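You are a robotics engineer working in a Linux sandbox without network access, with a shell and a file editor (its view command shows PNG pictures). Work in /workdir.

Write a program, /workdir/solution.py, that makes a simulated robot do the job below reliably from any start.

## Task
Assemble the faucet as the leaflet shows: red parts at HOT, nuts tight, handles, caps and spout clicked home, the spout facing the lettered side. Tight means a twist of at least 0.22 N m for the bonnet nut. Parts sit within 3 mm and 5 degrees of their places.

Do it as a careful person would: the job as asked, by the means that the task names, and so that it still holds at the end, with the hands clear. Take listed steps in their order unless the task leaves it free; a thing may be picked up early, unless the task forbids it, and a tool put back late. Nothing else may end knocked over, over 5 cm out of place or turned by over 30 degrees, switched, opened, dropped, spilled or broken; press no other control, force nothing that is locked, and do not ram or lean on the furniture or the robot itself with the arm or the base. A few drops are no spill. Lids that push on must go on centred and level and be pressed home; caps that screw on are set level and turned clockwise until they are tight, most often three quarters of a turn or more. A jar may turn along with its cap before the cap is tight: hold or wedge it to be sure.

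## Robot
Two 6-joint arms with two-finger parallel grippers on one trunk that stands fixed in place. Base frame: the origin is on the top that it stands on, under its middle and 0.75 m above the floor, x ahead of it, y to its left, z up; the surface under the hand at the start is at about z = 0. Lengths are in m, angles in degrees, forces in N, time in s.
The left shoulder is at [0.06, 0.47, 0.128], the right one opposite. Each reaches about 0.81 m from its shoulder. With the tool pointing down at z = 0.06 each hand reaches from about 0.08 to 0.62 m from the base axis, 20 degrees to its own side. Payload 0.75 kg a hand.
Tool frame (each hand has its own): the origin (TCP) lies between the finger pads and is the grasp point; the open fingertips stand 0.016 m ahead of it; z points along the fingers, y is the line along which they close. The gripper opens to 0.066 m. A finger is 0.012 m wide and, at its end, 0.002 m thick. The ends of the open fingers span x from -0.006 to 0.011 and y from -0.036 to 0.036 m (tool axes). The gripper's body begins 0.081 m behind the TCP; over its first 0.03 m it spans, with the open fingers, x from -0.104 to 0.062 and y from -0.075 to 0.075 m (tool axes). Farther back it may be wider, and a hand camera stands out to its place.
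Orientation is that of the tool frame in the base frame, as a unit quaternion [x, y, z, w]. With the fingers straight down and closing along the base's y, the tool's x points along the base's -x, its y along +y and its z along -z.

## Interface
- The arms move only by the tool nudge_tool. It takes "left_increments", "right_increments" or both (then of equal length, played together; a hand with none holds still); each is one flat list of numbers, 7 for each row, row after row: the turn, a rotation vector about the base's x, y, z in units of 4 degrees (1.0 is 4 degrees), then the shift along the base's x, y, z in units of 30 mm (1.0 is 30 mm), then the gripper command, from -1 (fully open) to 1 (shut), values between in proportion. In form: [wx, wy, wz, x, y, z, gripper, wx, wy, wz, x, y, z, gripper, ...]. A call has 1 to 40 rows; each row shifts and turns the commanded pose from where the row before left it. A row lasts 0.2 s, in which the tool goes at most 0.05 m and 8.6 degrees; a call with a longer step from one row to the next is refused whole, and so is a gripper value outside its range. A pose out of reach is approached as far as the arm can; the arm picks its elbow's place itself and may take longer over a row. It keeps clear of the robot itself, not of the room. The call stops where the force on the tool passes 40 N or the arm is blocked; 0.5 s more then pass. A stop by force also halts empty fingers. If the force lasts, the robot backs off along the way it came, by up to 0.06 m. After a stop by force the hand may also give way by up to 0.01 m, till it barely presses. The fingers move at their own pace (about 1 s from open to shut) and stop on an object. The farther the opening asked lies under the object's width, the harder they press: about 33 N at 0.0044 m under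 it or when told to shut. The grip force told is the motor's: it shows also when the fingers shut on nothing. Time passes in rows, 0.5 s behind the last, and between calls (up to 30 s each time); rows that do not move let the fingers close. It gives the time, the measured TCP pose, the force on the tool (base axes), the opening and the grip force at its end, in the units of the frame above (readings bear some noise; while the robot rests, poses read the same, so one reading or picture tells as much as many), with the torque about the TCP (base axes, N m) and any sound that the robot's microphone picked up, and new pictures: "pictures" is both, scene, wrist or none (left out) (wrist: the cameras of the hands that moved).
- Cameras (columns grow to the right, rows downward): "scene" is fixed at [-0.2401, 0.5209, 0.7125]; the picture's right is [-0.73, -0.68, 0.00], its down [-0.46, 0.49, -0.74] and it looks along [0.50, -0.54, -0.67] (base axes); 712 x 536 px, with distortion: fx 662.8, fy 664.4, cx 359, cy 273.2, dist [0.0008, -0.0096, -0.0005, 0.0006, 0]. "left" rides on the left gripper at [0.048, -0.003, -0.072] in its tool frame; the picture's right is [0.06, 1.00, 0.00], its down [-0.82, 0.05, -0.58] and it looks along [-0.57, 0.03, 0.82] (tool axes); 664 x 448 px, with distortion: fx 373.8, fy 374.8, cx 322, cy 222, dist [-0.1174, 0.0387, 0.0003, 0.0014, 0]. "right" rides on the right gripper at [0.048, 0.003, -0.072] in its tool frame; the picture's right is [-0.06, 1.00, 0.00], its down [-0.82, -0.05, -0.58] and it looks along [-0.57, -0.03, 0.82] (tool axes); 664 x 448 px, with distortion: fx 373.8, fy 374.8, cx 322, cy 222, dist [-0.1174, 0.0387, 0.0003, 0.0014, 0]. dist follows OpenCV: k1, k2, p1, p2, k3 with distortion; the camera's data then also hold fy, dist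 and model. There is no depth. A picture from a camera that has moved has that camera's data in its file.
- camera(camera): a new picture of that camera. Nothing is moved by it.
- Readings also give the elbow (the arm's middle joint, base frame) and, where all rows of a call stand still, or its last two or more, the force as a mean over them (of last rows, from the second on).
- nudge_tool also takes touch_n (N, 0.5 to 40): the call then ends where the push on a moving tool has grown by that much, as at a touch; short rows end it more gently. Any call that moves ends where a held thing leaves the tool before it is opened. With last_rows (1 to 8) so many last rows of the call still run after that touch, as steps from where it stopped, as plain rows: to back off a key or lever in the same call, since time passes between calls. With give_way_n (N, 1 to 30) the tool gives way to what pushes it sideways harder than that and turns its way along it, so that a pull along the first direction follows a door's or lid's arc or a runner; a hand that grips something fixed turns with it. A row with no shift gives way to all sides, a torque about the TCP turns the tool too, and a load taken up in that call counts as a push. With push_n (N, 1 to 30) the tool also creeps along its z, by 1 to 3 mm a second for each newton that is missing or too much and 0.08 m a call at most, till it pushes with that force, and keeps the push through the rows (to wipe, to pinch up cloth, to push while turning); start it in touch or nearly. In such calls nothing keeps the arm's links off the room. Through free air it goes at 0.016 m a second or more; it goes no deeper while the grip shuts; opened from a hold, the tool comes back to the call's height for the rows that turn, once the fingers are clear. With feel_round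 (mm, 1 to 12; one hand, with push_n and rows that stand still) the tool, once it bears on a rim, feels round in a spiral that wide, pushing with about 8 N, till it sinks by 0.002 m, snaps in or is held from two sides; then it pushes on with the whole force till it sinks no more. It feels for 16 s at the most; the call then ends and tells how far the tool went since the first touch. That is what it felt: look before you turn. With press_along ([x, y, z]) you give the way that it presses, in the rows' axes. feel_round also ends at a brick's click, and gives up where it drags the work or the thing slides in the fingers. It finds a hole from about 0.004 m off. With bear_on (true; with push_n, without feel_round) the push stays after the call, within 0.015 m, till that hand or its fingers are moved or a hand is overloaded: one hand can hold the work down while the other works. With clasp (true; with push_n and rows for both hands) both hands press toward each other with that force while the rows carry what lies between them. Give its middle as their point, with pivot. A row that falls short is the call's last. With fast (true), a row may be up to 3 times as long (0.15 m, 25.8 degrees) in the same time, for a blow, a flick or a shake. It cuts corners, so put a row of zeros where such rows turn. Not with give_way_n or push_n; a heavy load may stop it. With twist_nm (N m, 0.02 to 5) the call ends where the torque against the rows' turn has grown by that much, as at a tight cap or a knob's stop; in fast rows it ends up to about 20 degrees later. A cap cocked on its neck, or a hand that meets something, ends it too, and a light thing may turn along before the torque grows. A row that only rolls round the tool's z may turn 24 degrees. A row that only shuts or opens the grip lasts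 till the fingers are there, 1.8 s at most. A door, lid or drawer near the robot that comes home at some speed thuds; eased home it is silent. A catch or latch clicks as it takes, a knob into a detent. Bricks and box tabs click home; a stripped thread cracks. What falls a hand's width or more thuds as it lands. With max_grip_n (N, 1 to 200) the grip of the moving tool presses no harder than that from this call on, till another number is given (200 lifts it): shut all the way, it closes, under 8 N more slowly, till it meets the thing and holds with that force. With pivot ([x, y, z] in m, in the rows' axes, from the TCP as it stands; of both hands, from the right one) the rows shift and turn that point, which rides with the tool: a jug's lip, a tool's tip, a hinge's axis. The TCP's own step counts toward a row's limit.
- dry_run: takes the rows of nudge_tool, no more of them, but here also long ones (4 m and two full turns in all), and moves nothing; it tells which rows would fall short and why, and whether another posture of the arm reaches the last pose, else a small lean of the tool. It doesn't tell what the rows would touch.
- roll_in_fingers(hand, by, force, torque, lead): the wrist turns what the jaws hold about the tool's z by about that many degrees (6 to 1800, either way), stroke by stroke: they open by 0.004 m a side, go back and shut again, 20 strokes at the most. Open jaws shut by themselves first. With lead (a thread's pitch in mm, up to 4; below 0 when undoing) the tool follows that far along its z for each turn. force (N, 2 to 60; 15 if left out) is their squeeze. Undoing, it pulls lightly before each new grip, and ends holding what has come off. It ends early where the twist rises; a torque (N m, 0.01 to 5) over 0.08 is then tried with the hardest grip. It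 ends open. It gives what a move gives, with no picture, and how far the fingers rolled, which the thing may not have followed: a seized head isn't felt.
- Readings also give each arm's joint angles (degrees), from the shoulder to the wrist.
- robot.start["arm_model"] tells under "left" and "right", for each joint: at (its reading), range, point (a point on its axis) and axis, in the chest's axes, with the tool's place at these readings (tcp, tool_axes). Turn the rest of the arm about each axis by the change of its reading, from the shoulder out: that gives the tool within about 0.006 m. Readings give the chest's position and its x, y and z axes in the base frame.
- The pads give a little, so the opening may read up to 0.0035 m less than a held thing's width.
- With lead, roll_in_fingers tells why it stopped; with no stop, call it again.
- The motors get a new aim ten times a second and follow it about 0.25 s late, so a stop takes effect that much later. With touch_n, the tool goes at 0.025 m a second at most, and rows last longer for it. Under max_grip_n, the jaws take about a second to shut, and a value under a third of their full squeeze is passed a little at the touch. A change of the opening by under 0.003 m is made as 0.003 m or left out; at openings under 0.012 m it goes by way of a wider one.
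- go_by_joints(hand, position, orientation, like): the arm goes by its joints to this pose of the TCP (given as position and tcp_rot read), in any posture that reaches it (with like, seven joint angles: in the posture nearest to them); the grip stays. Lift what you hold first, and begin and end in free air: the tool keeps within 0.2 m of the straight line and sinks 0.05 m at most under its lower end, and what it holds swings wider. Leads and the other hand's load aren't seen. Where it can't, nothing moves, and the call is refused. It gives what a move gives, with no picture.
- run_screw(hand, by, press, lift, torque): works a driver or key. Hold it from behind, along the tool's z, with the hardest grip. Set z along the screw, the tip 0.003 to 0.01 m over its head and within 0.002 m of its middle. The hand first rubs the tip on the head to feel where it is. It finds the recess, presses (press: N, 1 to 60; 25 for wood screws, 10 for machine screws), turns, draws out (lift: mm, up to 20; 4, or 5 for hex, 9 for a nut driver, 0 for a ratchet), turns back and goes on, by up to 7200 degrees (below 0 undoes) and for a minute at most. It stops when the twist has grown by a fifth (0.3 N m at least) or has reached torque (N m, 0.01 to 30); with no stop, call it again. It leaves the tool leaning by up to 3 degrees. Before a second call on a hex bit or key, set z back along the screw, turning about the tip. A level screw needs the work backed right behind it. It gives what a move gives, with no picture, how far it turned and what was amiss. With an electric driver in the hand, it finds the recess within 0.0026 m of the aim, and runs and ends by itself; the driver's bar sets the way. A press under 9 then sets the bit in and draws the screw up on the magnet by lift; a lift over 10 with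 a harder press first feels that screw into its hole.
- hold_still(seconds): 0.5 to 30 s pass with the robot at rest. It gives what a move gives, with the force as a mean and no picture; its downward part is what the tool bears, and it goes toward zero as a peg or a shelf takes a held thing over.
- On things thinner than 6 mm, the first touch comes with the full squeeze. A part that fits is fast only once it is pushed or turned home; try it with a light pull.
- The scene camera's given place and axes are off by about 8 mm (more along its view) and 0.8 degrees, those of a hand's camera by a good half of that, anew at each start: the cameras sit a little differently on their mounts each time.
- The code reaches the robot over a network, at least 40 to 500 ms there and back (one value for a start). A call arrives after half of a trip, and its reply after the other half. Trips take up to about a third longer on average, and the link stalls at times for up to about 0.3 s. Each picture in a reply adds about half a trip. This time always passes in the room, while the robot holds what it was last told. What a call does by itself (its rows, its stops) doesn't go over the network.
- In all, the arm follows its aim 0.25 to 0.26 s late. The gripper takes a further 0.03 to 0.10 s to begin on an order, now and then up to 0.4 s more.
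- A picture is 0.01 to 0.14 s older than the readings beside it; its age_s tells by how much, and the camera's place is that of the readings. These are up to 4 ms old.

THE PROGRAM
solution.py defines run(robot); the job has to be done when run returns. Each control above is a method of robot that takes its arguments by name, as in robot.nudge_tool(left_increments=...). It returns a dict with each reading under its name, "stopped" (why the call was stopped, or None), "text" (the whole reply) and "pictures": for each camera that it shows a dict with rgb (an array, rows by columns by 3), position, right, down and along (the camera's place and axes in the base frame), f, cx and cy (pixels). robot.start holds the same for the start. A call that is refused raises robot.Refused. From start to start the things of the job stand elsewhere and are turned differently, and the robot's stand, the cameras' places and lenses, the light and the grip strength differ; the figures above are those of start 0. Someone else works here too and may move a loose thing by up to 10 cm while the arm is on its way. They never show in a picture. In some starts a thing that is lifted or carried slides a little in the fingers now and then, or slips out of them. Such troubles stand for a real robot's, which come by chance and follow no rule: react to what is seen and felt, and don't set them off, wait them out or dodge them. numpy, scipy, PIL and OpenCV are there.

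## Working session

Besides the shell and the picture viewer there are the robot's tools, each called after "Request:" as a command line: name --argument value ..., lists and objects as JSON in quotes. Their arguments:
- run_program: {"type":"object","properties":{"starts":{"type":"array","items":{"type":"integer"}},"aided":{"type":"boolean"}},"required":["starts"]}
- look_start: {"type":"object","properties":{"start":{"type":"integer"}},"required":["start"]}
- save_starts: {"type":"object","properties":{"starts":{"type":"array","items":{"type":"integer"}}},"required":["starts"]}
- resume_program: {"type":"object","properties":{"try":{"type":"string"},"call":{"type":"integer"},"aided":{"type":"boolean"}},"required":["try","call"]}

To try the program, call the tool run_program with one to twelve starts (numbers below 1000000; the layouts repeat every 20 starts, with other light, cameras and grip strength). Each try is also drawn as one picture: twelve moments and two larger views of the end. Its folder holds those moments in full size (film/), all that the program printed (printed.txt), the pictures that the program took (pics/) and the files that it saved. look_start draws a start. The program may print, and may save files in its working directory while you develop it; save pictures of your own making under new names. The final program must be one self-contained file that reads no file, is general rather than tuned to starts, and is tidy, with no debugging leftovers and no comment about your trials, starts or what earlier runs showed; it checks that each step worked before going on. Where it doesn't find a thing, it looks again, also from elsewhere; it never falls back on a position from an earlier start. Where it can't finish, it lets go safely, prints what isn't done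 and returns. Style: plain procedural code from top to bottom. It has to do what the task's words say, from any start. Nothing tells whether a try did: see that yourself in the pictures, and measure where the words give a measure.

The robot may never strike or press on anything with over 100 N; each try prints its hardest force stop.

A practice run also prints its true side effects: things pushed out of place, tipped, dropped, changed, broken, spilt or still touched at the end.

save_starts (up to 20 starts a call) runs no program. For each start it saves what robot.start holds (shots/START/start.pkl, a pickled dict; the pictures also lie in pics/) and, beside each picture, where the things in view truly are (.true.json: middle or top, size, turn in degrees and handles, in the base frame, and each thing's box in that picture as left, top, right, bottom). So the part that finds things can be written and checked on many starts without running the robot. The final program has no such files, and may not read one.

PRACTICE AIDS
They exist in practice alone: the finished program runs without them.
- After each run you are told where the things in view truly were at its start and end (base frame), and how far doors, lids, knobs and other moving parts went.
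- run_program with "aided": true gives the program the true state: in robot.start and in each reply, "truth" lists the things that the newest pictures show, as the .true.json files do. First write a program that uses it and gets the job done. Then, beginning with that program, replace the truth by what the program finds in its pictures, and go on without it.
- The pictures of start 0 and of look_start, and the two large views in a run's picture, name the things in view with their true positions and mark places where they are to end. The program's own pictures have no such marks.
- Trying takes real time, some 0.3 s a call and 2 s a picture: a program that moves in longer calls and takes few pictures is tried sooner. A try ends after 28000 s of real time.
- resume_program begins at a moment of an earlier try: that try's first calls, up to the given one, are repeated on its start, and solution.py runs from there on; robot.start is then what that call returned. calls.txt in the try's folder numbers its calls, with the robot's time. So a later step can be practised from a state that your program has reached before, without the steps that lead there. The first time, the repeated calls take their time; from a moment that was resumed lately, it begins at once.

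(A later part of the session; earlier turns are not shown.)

```bash
cd /workdir; cat src/10_geom.py src/20_arm.py src/30_see.py
```

```text
"""Assemble the faucet.

The arms first calibrate themselves and their cameras on the faucet body and find the parts by their outlines.
Then each part is fetched, turned over or passed to the other hand by way of the table if need be, seated,
tightened or clicked home, and checked with a camera, in the order of the leaflet.
"""

from types import SimpleNamespace

import cv2
import numpy as np
from scipy.spatial.transform import Rotation

MM = 0.001
UP = np.array([0.0, 0.0, 1.0])
HANDS = ("left", "right")
SIDE = {"left": 1, "right": -1}
S = SimpleNamespace()  # what the program knows about the robot and the work


class Trouble(Exception):
    """A step did not work; another attempt may mend it."""


class Hopeless(Trouble):
    """A step did not work, and another attempt would not help."""


# ---------------------------------------------------------------- geometry

def unit(v):
    v = np.asarray(v, float)
    return v / (np.linalg.norm(v, axis=-1, keepdims=True) + 1e-12)


def spin(axis, degrees):
    """Rotation matrix about an axis."""
    x, y, z = unit(axis)
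    k = np.array([[0, -z, y], [z, 0, -x], [-y, x, 0]])
    a = np.radians(degrees)
    return np.eye(3) + np.sin(a) * k + (1 - np.cos(a)) * k @ k


def pose(position, rotation=np.eye(3)):
    T = np.eye(4)
    T[:3, :3], T[:3, 3] = rotation, position
    return T


def inverse(T):
    return pose(-T[:3, :3].T @ T[:3, 3], T[:3, :3].T)


def apply(T, points):
    return np.asarray(points) @ T[:3, :3].T + T[:3, 3]


def shifted(T, offset):
    return pose(T[:3, 3] + offset, T[:3, :3])


def twist(x):
    """Pose from a shift and a rotation vector."""
    return pose(x[:3], Rotation.from_rotvec(x[3:]).as_matrix())


def difference(A, B):
    """Shift and rotation vector, in base axes, that lead from pose A to pose B."""
    return np.r_[B[:3, 3] - A[:3, 3], Rotation.from_matrix(B[:3, :3] @ A[:3, :3].T).as_rotvec()]


def nudged(T, x):
    """T shifted, and turned about its own origin, in base axes."""
    return pose(T[:3, 3] + x[:3], Rotation.from_rotvec(x[3:]).as_matrix() @ T[:3, :3])


def angle(a, b):
    return np.degrees(np.arccos(np.clip(unit(a) @ unit(b), -1, 1)))


def swing(a, b):
    """The smallest rotation that turns direction a into direction b."""
    axis = np.cross(a, b)
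    if np.linalg.norm(axis) < 1e-9:
        axis = np.cross(a, [0.3, 0.9, 0.1])
    return spin(axis, angle(a, b))


def heading(v):
    return np.degrees(np.arctan2(v[1], v[0]))


def wrapped(degrees, period=360.0):
    return (degrees + period / 2) % period - period / 2


def facing(yaw, pitch=0.0):
    """Tool pointing down with its camera looking along yaw; pitch raises the fingers that way."""
    return spin(UP, yaw) @ spin([0, 1, 0], 180.0 - pitch)


# ---------------------------------------------------------------- the arms

JOINTS = [0, 1, 3, 4, 5, 6]
SAG = np.radians([0, -3.15, -0.55, -7.8, -6.25, 0])  # how far each command must lead its joint, per metre of the hand's lever
DRAG = np.radians([[0.14, 0.31, 0.38, 0.1, 0.22, 0.18], [0, 1.85, 0, 0, 0, 0]])  # the same for friction: fixed and per metre
EFFORT = np.radians([0.7, 0.6, 0.8, 1.5, 1.2, 1.5]) ** -2  # reluctance to use each joint for a fine correction
STIFFNESS = np.array([160.0, 300.0, 340.0, 54.0, 140.0, 50.0])  # N m per radian
LIMITS = np.radians([[-60, 75.5], [-100, 69], [20, 174], [-102, 102], [13, 123], [-170, 170]])
CRANK = np.arctan2(0.0595, 0.3)  # the elbow's offset from the upper arm's line
OPEN = 0.066


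def load_arm(start, hand):
    """Joint axes, limits and camera mount of one arm, with an empty calibration."""
    model, chest = start["arm_model"][hand], np.array(start["chest position"])
    axes = unit(np.array(model["axis"])[JOINTS])
    tool = Rotation.from_matrix(np.array(model["tool_axes"]).T).as_matrix()
    cross = np.array([[[0, -z, y], [z, 0, -x], [-y, x, 0]] for x, y, z in axes])
    picture = start["pictures"][hand]
    camera = np.array([picture["right"], picture["down"], picture["along"]]).T
    arm = SimpleNamespace(
        zero=np.radians(model["at"])[JOINTS], limits=np.radians(model["range"])[JOINTS],
        points=np.array(model["point"])[JOINTS] + chest, axes=axes, cross=cross, square=cross @ cross,
        tool=pose(np.array(model["tcp"]) + chest, tool), error=np.zeros(12), lead=np.zeros(6),
        opening=OPEN, held=None, grip=np.eye(4), first_grip=np.eye(4))
    arm.q = arm.zero.copy()
    arm.mount = inverse(arm.tool) @ pose(picture["position"], Rotation.from_matrix(camera).as_matrix())
    return arm


def forward(hand, q):
    """Tool pose at joint angles q, and a point on and the direction of each joint's axis."""
    arm = S.arm[hand]
    a = (q - arm.zero)[:, None, None]
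    turns = np.eye(3) + np.sin(a) * arm.cross + (1 - np.cos(a)) * arm.square
    R, t = np.eye(3), np.zeros(3)
    points, axes = np.empty((6, 3)), np.empty((6, 3))
    for i in range(6):
        points[i], axes[i] = R @ arm.points[i] + t, R @ arm.axes[i]
        R = R @ turns[i]
        t = points[i] - R @ arm.points[i]
    return pose(t, R) @ arm.tool, points, axes


def jacobian(T, points, axes):
    return np.r_[np.cross(axes, T[:3, 3] - points).T, axes.T]


def tool_pose(hand, q=None):
    """Where the tool truly is when the joints read q."""
    arm = S.arm[hand]
    return forward(hand, (arm.q if q is None else q) + arm.error[:6])[0]


def camera_mount(hand):
    arm = S.arm[hand]
    return arm.mount @ twist(arm.error[6:])


def solve_arm(hand, T, near):
    """Joint readings near the given ones that truly put the tool at T; None if there are none."""
    arm = S.arm[hand]
    q = near + arm.error[:6]
    for _ in range(25):
        F, points, axes = forward(hand, q)
        miss = difference(F, T)
        if np.abs(miss).max() < 2e-5:
            q = q - arm.error[:6]
            inside = (q > arm.limits[:, 0] + 0.05) & (q < arm.limits[:, 1] - 0.05)
            return q if inside.all() and q[2] > np.radians(20) else None
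        J = jacobian(F, points, axes)
        step = np.linalg.solve(J.T @ J + 1e-5 * np.eye(6), J.T @ miss)
        q = q + step * min(1.0, 0.5 / np.abs(step).max())
    return None


def postures(hand, poses):
    """For a stack of tool poses: joint readings with the elbow up, which of them the arm can take, elbows and wrists."""
    arm = S.arm[hand]
    shoulder, sense = arm.points[1], arm.axes[0, 2]
    upper, fore, tool = np.linalg.norm(np.diff([shoulder, arm.points[2], arm.points[4], arm.tool[:3, 3]], axis=0), axis=1)
    wrist = poses[:, :3, 3] - tool * poses[:, :3, 2]
    x, y, z = (wrist - shoulder).T
    bearing, slope, span = np.arctan2(y, x), np.arctan2(np.hypot(x, y), z), np.sqrt(x * x + y * y + z * z)
    first = slope - np.arccos(np.clip((upper ** 2 + span ** 2 - fore ** 2) / (2 * upper * span), -1, 1))
    second = slope + np.arccos(np.clip((fore ** 2 + span ** 2 - upper ** 2) / (2 * fore * span), -1, 1))
    elbow = shoulder + upper * np.c_[np.sin(first) * np.cos(bearing), np.sin(first) * np.sin(bearing), np.cos(first)]
    M = Rotation.from_euler("ZY", np.c_[bearing, second]).as_matrix().transpose(0, 2, 1) @ poses[:, :3, :3]
    q = np.c_[sense * bearing, first - CRANK, second - first + CRANK, sense * np.arctan2(M[:, 1, 2], M[:, 0, 2]),
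              np.arccos(np.clip(M[:, 2, 2], -1, 1)), sense * np.arctan2(M[:, 2, 1], -M[:, 2, 0])] - arm.error[:6]
    return q, (span < 0.598) & (q > LIMITS[:, 0]).all(1) & (q < LIMITS[:, 1]).all(1), elbow, wrist


def posture(hand, T):
    """Joint readings for one tool pose; None if it is out of reach."""
    q, possible = postures(hand, T[None])[:2]
    return q[0] if possible[0] else None


def take_readings(reply):
    """Refine each arm's rounded joint angles with its finer position reading."""
    S.reply = reply
    for hand, arm in S.arm.items():
        q = np.radians(reply[hand + "_joint angles"])[JOINTS]
        T = pose(reply[hand + "_position"], Rotation.from_quat(reply[hand + "_tcp_rot"]).as_matrix())
        F, points, axes = forward(hand, q)
        J, weight = jacobian(F, points, axes), np.array([30.0, 30.0, 30.0, 0.7, 0.7, 0.7])
        arm.q = q + np.linalg.solve(J.T * weight @ J + np.eye(6), J.T * weight @ difference(F, T))
        arm.width = reply[hand + "_grip_width"]


def leads(hand, q):
    """How far each joint's command must lead it to bear the arm's weight, and how much more to overcome friction."""
    T, joints, axes = forward(hand, q)
    lever = (np.cross(UP, apply(T, -0.12 * UP) - joints) * axes).sum(1)
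    return SAG * lever, DRAG[0] + DRAG[1] * np.abs(lever)


def grip_value(hand):
    return float(np.clip(1 - 2 * S.arm[hand].opening / OPEN, -1, 1))


def send(hand, commands, **options):
    """Run joint commands as rows; the arm's lead keeps account of how far its command lies ahead of it."""
    arm = S.arm[hand]
    command = arm.q + arm.lead
    commands = [q for a, b in zip([command] + commands, commands) for q in swept(hand, a, b, 1.4)]
    for first in range(0, len(commands), 40):
        rows = []
        for goal in commands[first:first + 40]:
            step = difference(forward(hand, command)[0], forward(hand, goal)[0])
            rows += [*(np.degrees(step[3:]) / 4), *(step[:3] / 0.03), grip_value(hand)]
            command = goal
        reply = S.robot.nudge_tool(**{hand + "_increments": [float(x) for x in rows]}, **options)
        take_readings(reply)
        if "out of reach" in reply["text"] and not reply["stopped"]:
            reply["stopped"] = "out of reach"
        arm.lead = leads(hand, arm.q)[0] if reply["stopped"] else command - arm.q
        if "pop" in str(reply.get("heard")):
            note_pop(hand)
        if reply["stopped"]:
            break
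    check_grip(hand)
    return reply


def note_pop(hand):
    """A pop means that the clicked part nearest to the fingers has come out again."""
    clicked = [part for part in S.parts if part.clicked]
    if clicked:
        part = min(clicked, key=lambda part: (part.hand != hand, np.linalg.norm(middle(part) - tool_pose(hand)[:3, 3])))
        part.clicked = part.done = False


def check_grip(hand):
    """Notice when a part has slipped out of the fingers."""
    arm = S.arm[hand]
    part = arm.held
    if part is not None and (arm.width < 3 * MM or "left the" in (S.reply["stopped"] or "")):
        part.pose, arm.held = tool_pose(hand) @ arm.grip, None
        forget(part)
        raise Trouble("the %s slipped out of the fingers" % name_of(part))


def play(hand, path, contact=False, **options):
    """Follow a path of joint readings, each command leading its joint against weight and friction."""
    arm = S.arm[hand]
    q, commands = arm.q, []
    sag, drag = leads(hand, q)
    slack = np.clip(arm.lead - sag, -drag, drag)
    if np.abs(arm.lead - sag - slack).max() > np.radians(0.5):
        commands = swept(hand, q + arm.lead, q + sag + slack)
    for goal in path:
        sag, drag = leads(hand, goal)
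        slack, q = np.clip(slack + 8 * (goal - q), -drag, drag), goal
        commands.append(goal + sag + slack)
    reply = send(hand, commands, **options)
    if reply["stopped"] and not contact:
        raise Trouble("the %s arm was stopped" % hand)
    if not reply["stopped"] and np.linalg.norm(reply[hand + "_contact_force"]) < 6.5:
        arm.lead = sag + slack
    return reply


def stay(hand, rows=1, **options):
    """Keep the arm's command as it is."""
    arm = S.arm[hand]
    return send(hand, [arm.q + arm.lead] * rows, **options)


def felt(hand):
    """The force with which the tool presses down."""
    return S.reply.get(hand + "_mean force", S.reply[hand + "_contact_force"])[2]


def press_lead(hand):
    """How far each joint's command must lead it for each newton with which the tool presses down."""
    arm = S.arm[hand]
    return -jacobian(*forward(hand, arm.q + arm.error[:6]))[2] / STIFFNESS


def relax(hand, spares=(0.8, 1.1, 1.4)):
    """Take the load off the arm where it stands, backing off by these shares of its friction."""
    arm = S.arm[hand]
    for spare in spares:
        sag, drag = leads(hand, arm.q)
        send(hand, swept(hand, arm.q + arm.lead, arm.q + sag - spare * drag * [0, 1, 1, 0, 0, 0]))
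        if felt(hand) < 4:
            return


def straight(hand, A, B, near, step=0.02, turn=5.0):
    """Joint readings along the straight line from pose A to pose B; None if it leaves the reach."""
    d = difference(A, B)
    count = int(max(1, np.ceil(np.linalg.norm(d[:3]) / step), np.ceil(np.degrees(np.linalg.norm(d[3:])) / turn)))
    path = []
    for k in range(1, count + 1):
        near = solve_arm(hand, nudged(A, d * k / count), near)
        if near is None:
            return None
        path.append(near)
    return path


def swept(hand, start, goal, stride=1.0):
    """Joint readings evenly spaced from start to goal, each within a row of the one before."""
    poses = [forward(hand, q)[0] for q in np.linspace(start, goal, 7)]
    steps = np.array([difference(A, B) for A, B in zip(poses, poses[1:])])
    rows = 6 * max(np.linalg.norm(steps[:, :3], axis=1).max() / 0.03, np.linalg.norm(steps[:, 3:], axis=1).max() / 0.1)
    return list(np.linspace(start, goal, int(rows / stride) + 2)[1:])


def glide(hand, T, step=0.02, turn=5.0, **options):
    """Move the tool in a straight line to T."""
    path = straight(hand, tool_pose(hand), T, S.arm[hand].q, step, turn)
    if path is None:
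        raise Trouble("a place is out of the %s arm's reach" % hand)
    return play(hand, path, **options)


def settle(hand, T, within=0.7 * MM, height=1.5 * MM, point=np.zeros(3), tries=10):
    """Correct the pose, sparing the stiff joints, until this point of the tool lies where T puts it; False if something is met."""
    arm = S.arm[hand]
    for _ in range(tries):
        now, joints, axes = forward(hand, arm.q + arm.error[:6])
        miss = difference(now @ pose(point), T @ pose(point))
        if np.hypot(*miss[:2]) < within and abs(miss[2]) < height and np.linalg.norm(miss[3:]) < np.radians(1.2):
            break
        scale = 1 / np.array([within, within, 1.5 * height, 0.025, 0.025, 0.025])
        J, miss = jacobian(now @ pose(point), joints, axes) * scale[:, None], miss * scale
        change = np.zeros(6)
        for moving in (slice(None), None):
            if moving is None:
                moving = np.abs(change) > np.radians(0.05)
            A, change = J[:, moving], np.zeros(6)
            change[moving] = np.linalg.solve(A.T @ A + np.diag(EFFORT[moving]), A.T @ miss)
        play(hand, swept(hand, arm.q, arm.q + change))
        if felt(hand) > 6:
            relax(hand)
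            return False
    return True


def creep(hand, T, point=np.zeros(3), stage=0.008):
    """Go straight to T in short stages, each aimed anew; False if something is met."""
    way = apply(T, point) - apply(tool_pose(hand), point)
    for share in np.linspace(1, 0, int(np.linalg.norm(way) / stage) + 2)[1:]:
        glide(hand, shifted(T, -share * way))
        if felt(hand) > 6 or not settle(hand, shifted(T, -share * way), 1.0 * MM, 4 * MM, point, 2):
            relax(hand)
            return False
    return True


def set_fingers(hand, opening, **options):
    """Open or shut the fingers with the arm at rest."""
    arm = S.arm[hand]
    arm.opening = opening
    return stay(hand, 3, **options)


# ---------------------------------------------------------------- pictures and edges

ANY = (0.0, 0.0, 0.0)  # an edge whose colours on either side are not known
FINGER = np.array([[-1.39, -0.07, 16.36], [6.0, -0.07, 16.35], [-25.48, 6.73, -50.05],
                   [8.54, 1.85, 16.0], [16.06, 18.78, -21.79]]) * MM


def project(view, points):
    """Pixels at which the view's camera sees points of the base frame."""
    X = (np.asarray(points) - view.camera[:3, 3]) @ view.camera[:3, :3]
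    depth = np.maximum(X[..., 2], 1e-3)
    x, y = X[..., 0] / depth, X[..., 1] / depth
    k1, k2, p1, p2, k3 = view.dist
    r = np.minimum(x * x + y * y, 2.0)
    gain = 1 + r * (k1 + r * (k2 + r * k3))
    x, y = x * gain + 2 * p1 * x * y + p2 * (r + 2 * x * x), y * gain + p1 * (r + 2 * y * y) + 2 * p2 * x * y
    return np.stack([view.K[0, 0] * x + view.K[0, 2], view.K[1, 1] * y + view.K[1, 2]], -1)


def on_level(view, pixels, z):
    """Where the rays through these pixels meet the level z."""
    flat = cv2.undistortPointsIter(np.asarray(pixels, float).reshape(-1, 1, 2), view.K, view.dist,
                                   None, None, (3, 20, 1e-7)).reshape(-1, 2)
    rays = np.c_[flat, np.ones(len(flat))] @ view.camera[:3, :3].T
    return view.camera[:3, 3] + rays * ((z - view.camera[2, 3]) / np.minimum(rays[:, 2], -1e-3))[:, None]


def sample(image, pixels):
    grid = pixels.reshape(len(pixels), -1, 2).astype(np.float32)
    values = cv2.remap(image, grid[..., 0], grid[..., 1], cv2.INTER_LINEAR, borderMode=cv2.BORDER_REPLICATE)
    return values.reshape(pixels.shape[:-1] + image.shape[2:])


def in_sight(view, pixels):
    """Which pixels lie in the picture and are not covered by the fingers or what they hold."""
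    rows, columns = view.covered.shape
    u = np.clip(np.rint(pixels[..., 0]).astype(int), 0, columns - 1)
    v = np.clip(np.rint(pixels[..., 1]).astype(int), 0, rows - 1)
    return view.covered[v, u] == 0


def place_camera(view):
    """Set the view's camera pose and the fingers' outline from the present calibration."""
    view.tool = tool_pose(view.hand, view.q)
    view.camera = view.tool @ camera_mount(view.hand)
    view.covered = np.full(view.lab.shape[:2], 255, np.uint8)
    view.covered[4:-4, 4:-4] = 0
    tip, corner, inner, outer_tip, outer = FINGER
    beyond = outer + 0.45 * (outer - outer_tip)
    outline = np.array([inner + 0.3 * (inner - tip), tip, corner, outer_tip, beyond,
                        [0.021, 0.06, -0.043], [0.0, 0.06, -0.075]])
    dense = np.concatenate([np.linspace(a, b, 12) for a, b in zip(outline, np.roll(outline, -1, 0))])
    for side in (1, -1):
        pixels = project(view, apply(view.tool, (dense + [0, view.width / 2, 0]) * [1, side, 1]))
        polygon = [np.rint(np.clip(pixels, -2000, 2000)).astype(np.int32)]
        cv2.fillPoly(view.covered, polygon, 255)
        cv2.polylines(view.covered, polygon, True, 255, 7)
    return view


def plain_view(picture, **more):
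    """A picture in Lab colours, with its lens."""
    smooth = cv2.GaussianBlur(picture["rgb"].astype(np.float32) / 255, (0, 0), 0.8)
    K = np.array([[picture["f"], 0, picture["cx"]], [0, picture["fy"], picture["cy"]], [0, 0, 1]])
    return SimpleNamespace(K=K, dist=np.array(picture["dist"], float), lab=cv2.cvtColor(smooth, cv2.COLOR_RGB2Lab), **more)


def make_view(hand, picture):
    arm = S.arm[hand]
    return place_camera(plain_view(picture, hand=hand, q=arm.q.copy(), width=arm.width))


def look(hand):
    """A new picture from a hand's camera, taken at rest."""
    reply = stay(hand, pictures="wrist")
    pictures = reply["pictures"] if hand in reply["pictures"] else S.robot.camera(camera=hand)["pictures"]
    return make_view(hand, pictures[hand])


def line_edge(a, b, count, outward, colour):
    """Rows of [point, tangent, outward direction, change of Lab colour going outward] along a line."""
    a, b = np.array(a, float), np.array(b, float)
    points = a + ((np.arange(count) + 0.5) / count)[:, None] * (b - a)
    return np.c_[points, np.tile([*unit(b - a), *outward, *colour], (count, 1))]


def ring_edge(centre, radius, count, colour):
    """The same round a level circle."""
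    a = np.arange(count) * 2 * np.pi / count
    out = np.c_[np.cos(a), np.sin(a), 0 * a]
    return np.c_[centre + radius * out, -out[:, 1], out[:, 0], 0 * a, out, np.tile(colour, (count, 1))]


def carried(T, edges):
    R = T[:3, :3].T
    return np.c_[apply(T, edges[:, :3]), edges[:, 3:6] @ R, edges[:, 6:9] @ R, edges[:, 9:]]


def edge_pixels(view, edges):
    """Pixels of edge points and their outward normals in the picture."""
    pixels = project(view, edges[:, :3])
    along = unit(project(view, edges[:, :3] + 1e-4 * edges[:, 3:6]) - pixels)
    normals = np.c_[-along[:, 1], along[:, 0]]
    outward = project(view, edges[:, :3] + 1e-4 * edges[:, 6:9]) - pixels
    return pixels, normals * np.where((outward * normals).sum(1) < 0, -1, 1)[:, None]


def match_edges(view, edges, reach, masked=True):
    """Look for each edge point along its normal, up to reach pixels away."""
    pixels, normals = edge_pixels(view, edges)
    rows, columns = view.covered.shape
    inside = (pixels > 4).all(1) & (pixels < [columns - 5, rows - 5]).all(1)
    seen = in_sight(view, pixels) if masked else inside
    edges, pixels, normals = edges[seen], pixels[seen], normals[seen]
    if len(edges) == 0:
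        return SimpleNamespace(points=np.zeros((0, 3)), pixels=pixels, normals=normals, weight=np.zeros(0), tried=0)
    s = np.arange(-reach - 1, reach + 1.01, 0.5)
    along = np.c_[-normals[:, 1], normals[:, 0]]
    grid = (pixels[:, None, None] + s[None, :, None, None] * normals[:, None, None]
            + np.array([-1.0, 0.0, 1.0])[None, None, :, None] * along[:, None, None])
    profile = sample(view.lab, grid).mean(2)
    change, s = profile[:, 2:] - profile[:, :-2], s[1:-1]
    colour = edges[:, None, 9:]
    strength = np.where(colour.any(2), (change * colour).sum(2), np.linalg.norm(change, axis=2))
    a, b, c = strength[:, :-2], strength[:, 1:-1], strength[:, 2:]
    merit = np.where((b >= a) & (b >= c), np.sqrt(np.maximum(b, 0)), 0) * np.exp(-0.7 * (s[1:-1] / reach) ** 2)
    k, i = merit.argmax(1), np.arange(len(edges))
    a, b, c = a[i, k], b[i, k], c[i, k]
    offset = s[k + 1] + 0.25 * (a - c) / np.minimum(a - 2 * b + c, -1e-6)
    found = pixels + np.clip(offset, -reach, reach)[:, None] * normals
    good = (merit[i, k] > 0) & (b > 1.2) & (in_sight(view, found) | (not masked))
    return SimpleNamespace(points=edges[good, :3], pixels=found[good], normals=normals[good],
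                           weight=np.minimum(b[good] / 4, 1.0), tried=len(edges))


def misfit(view, match, points, scale):
    """Distances in pixels of points from their edges, the gradients of these, and robust weights."""
    pixels = project(view, points)
    residual = ((pixels - match.pixels) * match.normals).sum(1)
    moved = project(view, points[None] + 1e-5 * np.eye(3)[:, None])
    gradient = ((moved - pixels) * match.normals).sum(2).T / 1e-5
    return residual, gradient, match.weight / (1 + (residual / scale) ** 2)
```

```bash
cd /workdir; cat src/40_body.py src/45_parts.py src/55_calib.py
```

```text
# ---------------------------------------------------------------- the faucet body and the calibration

BLOCK = np.array([55.0, 140.0, 41.8]) * MM  # half width, half length, height
PLATE = 56.5 * MM
BOSS = {"hot": np.array([0, 101.7, 75.7]) * MM, "middle": np.array([0, 0, 80.0]) * MM,
        "cold": np.array([0, -101.7, 75.7]) * MM}  # the middle of each mouth, in the body's frame
LABEL = np.array([[-51.0, 71.6], [-31.8, 71.6], [-31.8, 131.8], [-51.0, 131.8]]) * MM
ARM_DOUBT = np.r_[np.radians([1.5, 0.8, 0.8, 4.0, 2.0, 2.0]), [4 * MM] * 3, np.radians([0.45] * 3)]


def turned_to(eye, edge, side):
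    """The points of an edge whose outer side is turned to the eye (1) or away from it (-1)."""
    return edge[side * (unit(eye - edge[:, :3]) * edge[:, 6:9]).sum(1) > 0.03]


def landmarks(eye):
    """Edges of the labels, the open bosses and the parts fixed on the others, and the eye, in the body's frame."""
    edges = []
    for side, colour in ((1, (0, -0.8, 0.6)), (-1, (0, 0, 1))):
        corners = np.c_[LABEL * [1, side], [BLOCK[2]] * 4]
        for a, b in zip(corners, np.roll(corners, -1, 0)):
            count = int(np.linalg.norm(b - a) / (3.5 * MM))
            edges.append(line_edge(a, b, count, unit(a + b - 2 * corners.mean(0)), colour))
    for name, mouth in BOSS.items():
        outer, bore, lip, depth = np.array((13.93, 9.3, 10.43, 1.4) if name == "middle" else (14.35, 10.39, 11.35, 1.2)) * MM
        stack = sorted((part for part in S.parts if part.boss == name and part.kind != "sleeve"), key=lambda part: SEAT[part.kind])
        if not stack:
            edges += [turned_to(eye, ring_edge(mouth, outer, 32, (0, 0, -1)), -1),
                      turned_to(eye, ring_edge(mouth - depth * UP, bore, 32, (0.7, 0, 0.7)), -1),
                      turned_to(eye, ring_edge(mouth, lip, 32, (0.7, 0, 0.7)), 1)]
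        covers = [SEAT[part.kind] + STACKS[part.kind][-1][2] for part in stack if part.kind in ("nut", "bell")]
        for part in [part for part in stack if part.kind in ("valve", "handle", "cap", "spout")][-1:]:
            if part.done and part.kind != "spout":
                T = inverse(S.body) @ seat_pose(part.kind, name)
                own = carried(T, part_edges(part.kind, part.colour, apply(inverse(T), eye)))
                edges.append(own[(own[:, 2] > max([76.5, *covers]) * MM) & (np.linalg.norm(own[:, :2] - mouth[:2], axis=1) < 0.011)])
    return np.concatenate(edges)


def body_edges(eye):
    """Edges of the body that show from this point, both in the body's frame."""
    edges = []
    for side in (1, -1):
        x, y, z = (BLOCK - 0.5 * MM) * [side, side, 1]
        edges += [line_edge((x, -0.13, z), (x, 0.13, z), 40, (side, 0, 0), (0.8, -0.6, 0)),
                  line_edge((-0.048, y, z), (0.048, y, z), 16, (0, side, 0), (0.8, -0.6, 0)),
                  line_edge((side * 0.0275, -0.075, PLATE), (side * 0.0275, 0.075, PLATE), 30, (side, 0, 0), (0, 0.7, 0.7))]
    return np.r_[landmarks(eye), turned_to(eye, np.concatenate(edges), -1)]


def match_body(view, body, reach):
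    """Body edges found in the view, with their points in the body's frame."""
    edges = body_edges(apply(inverse(body), view.camera[:3, 3]))
    match = match_edges(view, carried(body, edges), reach)
    match.points = apply(inverse(body), match.points)
    return match


def match_fingers(view, reach):
    """Finger edges found in the view, with their points in the tool's frame."""
    edges = []
    for side in (1, -1):
        tip, corner, inner, outer_tip, outer = (FINGER + [0, view.width / 2, 0]) * [1, side, 1]
        edges += [line_edge(tip + 0.15 * (corner - tip), corner + 0.15 * (tip - corner), 8, (0, -side, 0), (1, 0, 0)),
                  line_edge(tip + 0.05 * (inner - tip), inner, 24, (0, -side, 0), (1, 0, 0)),
                  line_edge(outer_tip + 0.05 * (outer - outer_tip), outer, 24, (0.8, 0.6 * side, 0.3), (1, 0, 0))]
    match = match_edges(view, carried(view.tool, np.concatenate(edges)), reach, masked=False)
    match.points = apply(inverse(view.tool), match.points)
    return match


def label_guess(view):
    """A rough pose of the body from the HOT and COLD labels in a view; None if neither shows whole."""
    a, b = view.lab[..., 1], view.lab[..., 2]
    found = []
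    for side, mask in ((1, (a > 26) & (a > 1.15 * b)), (-1, b < -14)):
        mask = cv2.morphologyEx(mask.astype(np.uint8), cv2.MORPH_CLOSE, np.ones((3, 3), np.uint8))
        for contour in cv2.findContours(mask, cv2.RETR_EXTERNAL, cv2.CHAIN_APPROX_NONE)[0]:
            if cv2.contourArea(contour) < 200:
                continue
            outline = (on_level(view, contour[:, 0], BLOCK[2])[:, :2] / MM).astype(np.float32)
            centre, (short, long), yaw = cv2.minAreaRect(outline)
            if short > long:
                short, long, yaw = long, short, yaw + 90
            filled = cv2.contourArea(cv2.convexHull(outline)) / (short * long + 1e-9)
            if 52 < long < 72 and 15 < short < 25 and filled > 0.88:
                found.append((side, np.array(centre) * MM, wrapped(yaw, 180)))
    if not found:
        return None
    R = spin(UP, np.median([yaw for _, _, yaw in found]))
    origins = [centre - R[:2, :2] @ (LABEL.mean(0) * [1, side]) for side, centre, _ in found]
    return pose([*np.median(origins, 0), 0.0], R)


def fit_body(view, body, reaches, doubt=(0.02, 0.02, 0.02, 0.1, 0.1, 0.1)):
    """Fit the body to one view; gives the last match, its good share and the pose."""
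    start, doubt = body, np.array(doubt)
    for reach in reaches:
        match = match_body(view, body, reach)
        for _ in range(4):
            points = apply(body, match.points)
            r, g, w = misfit(view, match, points, max(0.6, reach / 5))
            J = np.c_[g, np.cross(points - body[:3, 3], g)]
            step = np.linalg.solve(J.T * w @ J + np.diag(doubt ** -2), J.T * w @ r + difference(start, body) / doubt ** 2)
            body = nudged(body, -step)
    return match, (np.abs(r) < 1.0).sum() / max(match.tried, 1), body


def adjust():
    """Solve for joint offsets, camera mounts and the body's place from all edges matched so far."""
    for scale in (30, 10, 4, 2, 1, 0.7, 0.7):
        H, g = np.zeros((27, 27)), np.zeros(27)
        for k, hand in enumerate(HANDS):
            own = slice(12 * k, 12 * k + 12)
            H[own, own] += np.diag(ARM_DOUBT ** -2)
            g[own] += S.arm[hand].error / ARM_DOUBT ** 2
        H[24:, 24:] += np.eye(3)
        for view in S.calibration:
            first = 12 * HANDS.index(view.hand)
            tool, joints, axes = forward(view.hand, view.q + S.arm[view.hand].error[:6])
            view.camera = tool @ camera_mount(view.hand)
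            for match, frame in ((view.body, S.body), (view.fingers, tool)):
                if match is None:
                    continue
                points = apply(frame, match.points)
                r, d, w = misfit(view, match, points, scale)
                J = np.zeros((len(r), 27))
                lever = np.cross(points - view.camera[:3, 3], d)
                J[:, first + 6:first + 12] = -np.c_[d @ view.camera[:3, :3], lever @ view.camera[:3, :3]]
                if frame is S.body:
                    J[:, first:first + 6] = -(np.cross(axes[:, None], points[None] - joints[:, None]) * d).sum(2).T
                    J[:, 24:] = np.c_[d[:, :2], np.cross(points - frame[:3, 3], d)[:, 2]]
                H += 0.2 * J.T * w @ J
                g += 0.2 * J.T * w @ r
        step = -np.linalg.solve(H, g)
        for k, hand in enumerate(HANDS):
            S.arm[hand].error += step[12 * k:12 * k + 12]
        S.body = nudged(S.body, np.r_[step[24:26], 0, 0, 0, step[26]])


def calibrate_fingers(view):
    """Place the hand's camera on its mount from the outline of the empty fingers."""
    view.body = None
    S.calibration.append(view)
    for reach in (45, 30, 15, 8, 4):
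        view.fingers = match_fingers(view, reach)
        adjust()
        place_camera(view)


def calibrate_body(view):
    """Add a view of the body to the calibration if its edges can be matched."""
    guesses = [guess for guess in (label_guess(view), S.body if S.body_seen else None) if guess is not None]
    fits = [fit_body(view, guess, (14, 10, 7, 5, 3, 3)) + (guess,) for guess in guesses]
    if not fits:
        return False
    match, share, _, guess = max(fits, key=lambda fit: fit[1])
    if share < 0.6 or len(match.points) < 70:
        return False
    if not S.body_seen:
        S.body, S.body_seen = guess, True
    view.body, view.fingers = match, match_fingers(view, 4)
    S.calibration.append(view)
    adjust()
    return True


def refine_calibration():
    """Match all calibration views anew from the joint solution and solve again."""
    for reach in (5, 3):
        for view in S.calibration:
            place_camera(view)
            view.fingers = match_fingers(view, reach)
            if view.body is not None:
                view.body = match_body(view, S.body, reach)
        adjust()


# ---------------------------------------------------------------- the parts

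# A part's frame has its origin in the middle of its foot and z along its axis. Sizes are in mm.
TINT = {"red": (0, -0.95, -0.25), "blue": (0.1, 0, 1), "brass": (0, 0, -1), "chrome": ANY}
KNOB = [(4, 10), (3.7, 17), (6.1, 23.6), (5.9, 25.8), (2.9, 27.8)]
KNOB_HEIGHT = 12.3
SHAPES = {  # turned pieces: material, then (radius, height) from the foot up; a third number marks a crease
    "valve": [("paint", [(8.9, 0), (9.9, 0.9), (9.9, 21.8), (6.7, 21.8), (6.7, 35.8), (5.9, 36.6)]),
              ("brass", [(3.7, 36.6), (3.7, 53.1), (3.1, 53.8)])],
    "nut": [("brass", [(18.7, 0), (18.7, 15.3), (18.2, 16, 1)])],
    "bell": [("chrome", [(24.75, 0), (24.75, 2), (23.75, 3.5), (23.55, 23), (22.45, 26.8), (13.05, 35, 1)])],
    "sleeve": [("chrome", [(21.4, 0), (21.5, 3, 1), (20.2, 4), (20.2, 23, 1), (19.5, 24)])],
    "handle": [("chrome", [(10.6, 0), (10, 6), (10.2, 20.4, 1)]), ("brass", [(4.3, 20.4), (4.55, 25.2), (4, 26)])],
    "cap": [("paint", [(10.3, 0), (10.2, 10.6), (7.9, 12.4), (4, 13.7)])],
    "spout": [("chrome", [(18, 21.5), (18, 27, 1), (14, 31, 1), (8, 31), (8, 131)])]}
HOLES = {"nut": [(7.3, 16), (14.5, 0)], "bell": [(7.6, 35), (22, 0)], "sleeve": [(14.3, 24), (14.5, 0)],
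         "cap": [(5.6, 0)]}  # radius and height of the dark openings
STACKS = {"valve": [(10, 0, 22), (6.7, 22, 37), (4, 37, 54)], "nut": [(19, 0, 16)], "bell": [(24.5, 0, 35)],
          "sleeve": [(21, 0, 24)], "handle": [(28, 0, 18.5), (5, 18.5, 26)], "cap": [(10.5, 0, 14)], "spout": [(18, 0, 31)]}
SPOUT = [50.0, 131.0, 119.0, 8.0]
AERATOR = [(10.5, 103.5), (10.5, 119.5)]


def spout_line():
    bend, top, outlet, _ = SPOUT
    a = np.radians(np.arange(0, 181, 15))
    return np.r_[[[0, 0, 0]], np.c_[bend - bend * np.cos(a), 0 * a, top + bend * np.sin(a)], [[2 * bend, 0, outlet]]] * MM


def new_part(kind, T, colour=None):
    return SimpleNamespace(kind=kind, colour=colour, pose=T, boss=None, hand=None, strayed=False, clicked=False, done=False)


def turned(T, material, profile, ends=True):
    """A solid of revolution about the z of pose T, with sample points on its rims and flanks."""
    rz = np.array([vertex[:2] for vertex in profile], float) * MM
    along = unit(np.diff(np.r_[[[0, rz[0, 1]]], rz, [[0, rz[-1, 1]]]], axis=0))
    normals = np.c_[along[:, 1], -along[:, 0]]
    rims, flanks = [np.zeros((0, 11))], [np.zeros((0, 5))]
    for i, (r, z) in enumerate(rz):
        (r1, z1), (r2, z2) = normals[i], normals[i + 1]
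        if r1 * z2 - z1 * r2 > 0 and ends:
            a = np.linspace(0, 2 * np.pi, int(10 + 1.7 * r / MM), endpoint=False)
            rims.append(np.c_[np.cos(a), np.sin(a), np.tile([r, z, r1, z1, r2, z2, len(profile[i]) > 2, i, 0], (len(a), 1))])
        if i and z - rz[i - 1, 1] > 1.5 * MM:
            count = int(np.ceil(np.linalg.norm(rz[i] - rz[i - 1]) / (3.5 * MM)))
            share = (np.arange(count)[:, None] + 0.5) / count
            flanks.append(np.c_[rz[i - 1] + share * (rz[i] - rz[i - 1]), np.tile(normals[i], (count, 1)), i - 1 + share])
    return SimpleNamespace(pose=T, back=inverse(T), material=material, rz=rz,
                           rims=np.concatenate(rims), flanks=np.concatenate(flanks))


def build_shapes():
    """The turned pieces of each kind of part."""
    shapes = {kind: [turned(np.eye(4), *piece) for piece in pieces] for kind, pieces in SHAPES.items()}
    for yaw in range(0, 360, 90):
        T = pose(KNOB_HEIGHT * MM * UP, spin(UP, yaw) @ spin([0, 1, 0], 90))
        shapes["handle"].append(turned(T, "chrome", KNOB))
    shapes["spout"].append(turned(pose([2 * SPOUT[0] * MM, 0, 0]), "chrome", AERATOR))
    line = spout_line()[1:]
    for a, b in zip(line, line[1:]):
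        profile = [(SPOUT[3], 0), (SPOUT[3], np.linalg.norm(b - a) / MM)]
        shapes["spout"].append(turned(pose(a, swing(UP, b - a)), "chrome", profile, ends=False))
    return shapes


def piece_edges(piece, eye, colour):
    """Outline and creases of a turned piece as seen from the eye, all in the piece's frame."""
    c, s, r, z, r1, z1, r2, z2, crease = piece.rims.T[:9]
    out, up = c * eye[0] + s * eye[1] - r, eye[2] - z
    first, second = r1 * out + z1 * up > 0, r2 * out + z2 * up > 0
    rims = np.c_[r * c, r * s, z, -s, c, 0 * c, (r1 + r2) * c, (r1 + r2) * s, z1 + z2, np.outer(first != second, colour)]
    edges = [rims[(first != second) | (first & (crease > 0))]]
    r, z, nr, nz = piece.flanks.T[:4]
    cosine = (r - nz * (eye[2] - z) / nr) / (np.hypot(eye[0], eye[1]) + 1e-9)
    r, z, nr, nz, cosine = (x[np.abs(cosine) < 0.95] for x in (r, z, nr, nz, cosine))
    for side in (1, -1):
        a = np.arctan2(eye[1], eye[0]) + side * np.arccos(cosine)
        c, s = np.cos(a), np.sin(a)
        edges.append(np.c_[r * c, r * s, z, -nz * c, -nz * s, nr, nr * c, nr * s, nz, np.tile(colour, (len(r), 1))])
    return np.concatenate(edges)


def part_edges(kind, colour, eye):
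    """The edges of a part that show from the eye, both in the part's frame."""
    edges = []
    for piece in S.shapes[kind]:
        tint = TINT[colour if piece.material == "paint" else piece.material]
        edges.append(carried(piece.pose, piece_edges(piece, apply(piece.back, eye), tint)))
    for radius, height in HOLES.get(kind, []):
        if unit(eye - height * MM * UP)[2] * (1 if height else -1) > 0.2:
            edges.append(ring_edge(height * MM * UP, radius * MM, int(10 + 1.7 * radius), (0.8, 0, 0)))
    edges = np.concatenate(edges)
    rays = edges[:, None, :3] + unit(eye - edges[:, :3])[:, None] * (np.geomspace(1.5, 45, 14) * MM)[:, None]
    hidden = np.zeros(len(edges), bool)
    for piece in S.shapes[kind][:6]:
        x, y, z = apply(piece.back, rays).T
        hidden |= (np.hypot(x, y) < np.interp(z, piece.rz[:, 1], piece.rz[:, 0], 0, 0) - 0.3 * MM).any(0)
    return edges[~hidden]


def match_part(view, part, reach):
    """The part's edges found in the view, with their points in the part's frame."""
    back = inverse(part.pose)
    edges = part_edges(part.kind, part.colour, apply(back, view.camera[:3, 3]))
    match = match_edges(view, carried(part.pose, edges), reach)
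    match.points = apply(back, match.points)
    return match


def fit_part(part, views, reaches, doubt, centre=np.zeros(3)):
    """Move the part onto its edges in the views; doubt is how far this point of it may shift and turn, in base axes."""
    start, stiffness = part.pose @ pose(centre), np.asarray(doubt, float) ** -2
    for reach in reaches:
        matches = [match_part(view, part, reach) for view in views]
        for _ in range(3):
            pivot, good = part.pose @ pose(centre), 0
            H, g = np.diag(stiffness), stiffness * difference(start, pivot)
            for view, match in zip(views, matches):
                points = apply(part.pose, match.points)
                r, d, w = misfit(view, match, points, max(0.7, reach / 4))
                J = np.c_[d, np.cross(points - pivot[:3, 3], d)]
                H, g, good = H + 0.3 * J.T * w @ J, g + 0.3 * J.T * w @ r, good + (match.weight * (np.abs(r) < 1)).sum()
            part.pose = nudged(pivot, -np.linalg.solve(H, g)) @ pose(-centre)
    tried = sum(match.tried for match in matches)
    part.evidence, part.tried = good - 0.35 * tried, tried
    return good / max(tried, 1)


# ---------------------------------------------------------------- getting to know the robot and the table

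def calibrate():
    """Find the body and work out each arm's joint offsets and camera mount from views of it."""
    for hand in HANDS:
        park(hand)
    for hand in HANDS:
        calibrate_fingers(look(hand))
        for x, y in ((0.25, 0.07), (0.33, 0.07), (0.18, 0.07), (0.25, 0.2), (0.35, 0.2)):
            T = view_pose(hand, np.array([x, y * SIDE[hand], 0.04]), 0, 0, 0.29, 14)
            if posture(hand, T) is not None:
                travel(hand, T)
                if calibrate_body(look(hand)):
                    break
        else:
            raise Trouble("the %s camera does not find the faucet body" % hand)
        S.scenery = [solid(S.body @ pose([x, y, 0.1]), half) for x, y, half in (
            (0, 0.4, [0.4, 0.2, 0.1]), (0, -0.4, [0.4, 0.2, 0.1]), (0.38, 0, [0.2, 0.4, 0.17]))]
        for yaw, pitch, distance in ((-60, -15, 0.21), (-35, 15, 0.18), (35, 15, 0.18), (60, -15, 0.21), (-140, 0, 0.2)):
            for along, lean in ((0.07, 0), (0.1, 0), (0.1, 10), (0.1, -10)):
                T = view_pose(hand, apply(S.body, [-0.01, along * SIDE[hand], 0.05]), yaw * SIDE[hand], pitch + lean, distance)
                if free_posture(hand, T, obstacles(hand), 0.01) is not None:
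                    travel(hand, T)
                    calibrate_body(look(hand))
                    break
        park(hand)
    refine_calibration()


def begin(robot):
    S.robot = robot
    S.arm = {hand: load_arm(robot.start, hand) for hand in HANDS}
    S.calibration, S.body, S.body_seen = [], pose([0.3, 0, 0]), False
    S.shapes, S.last_seen, S.phantoms, S.spoilt, S.attempt = build_shapes(), None, [], [], []
    S.parts, S.scenery = [], [solid(pose([0.5, 0, 0.1]), [0.4, 0.7, 0.1])]
    take_readings(robot.start)
    for hand in HANDS:
        S.arm[hand].lead = leads(hand, S.arm[hand].q)[0]
```

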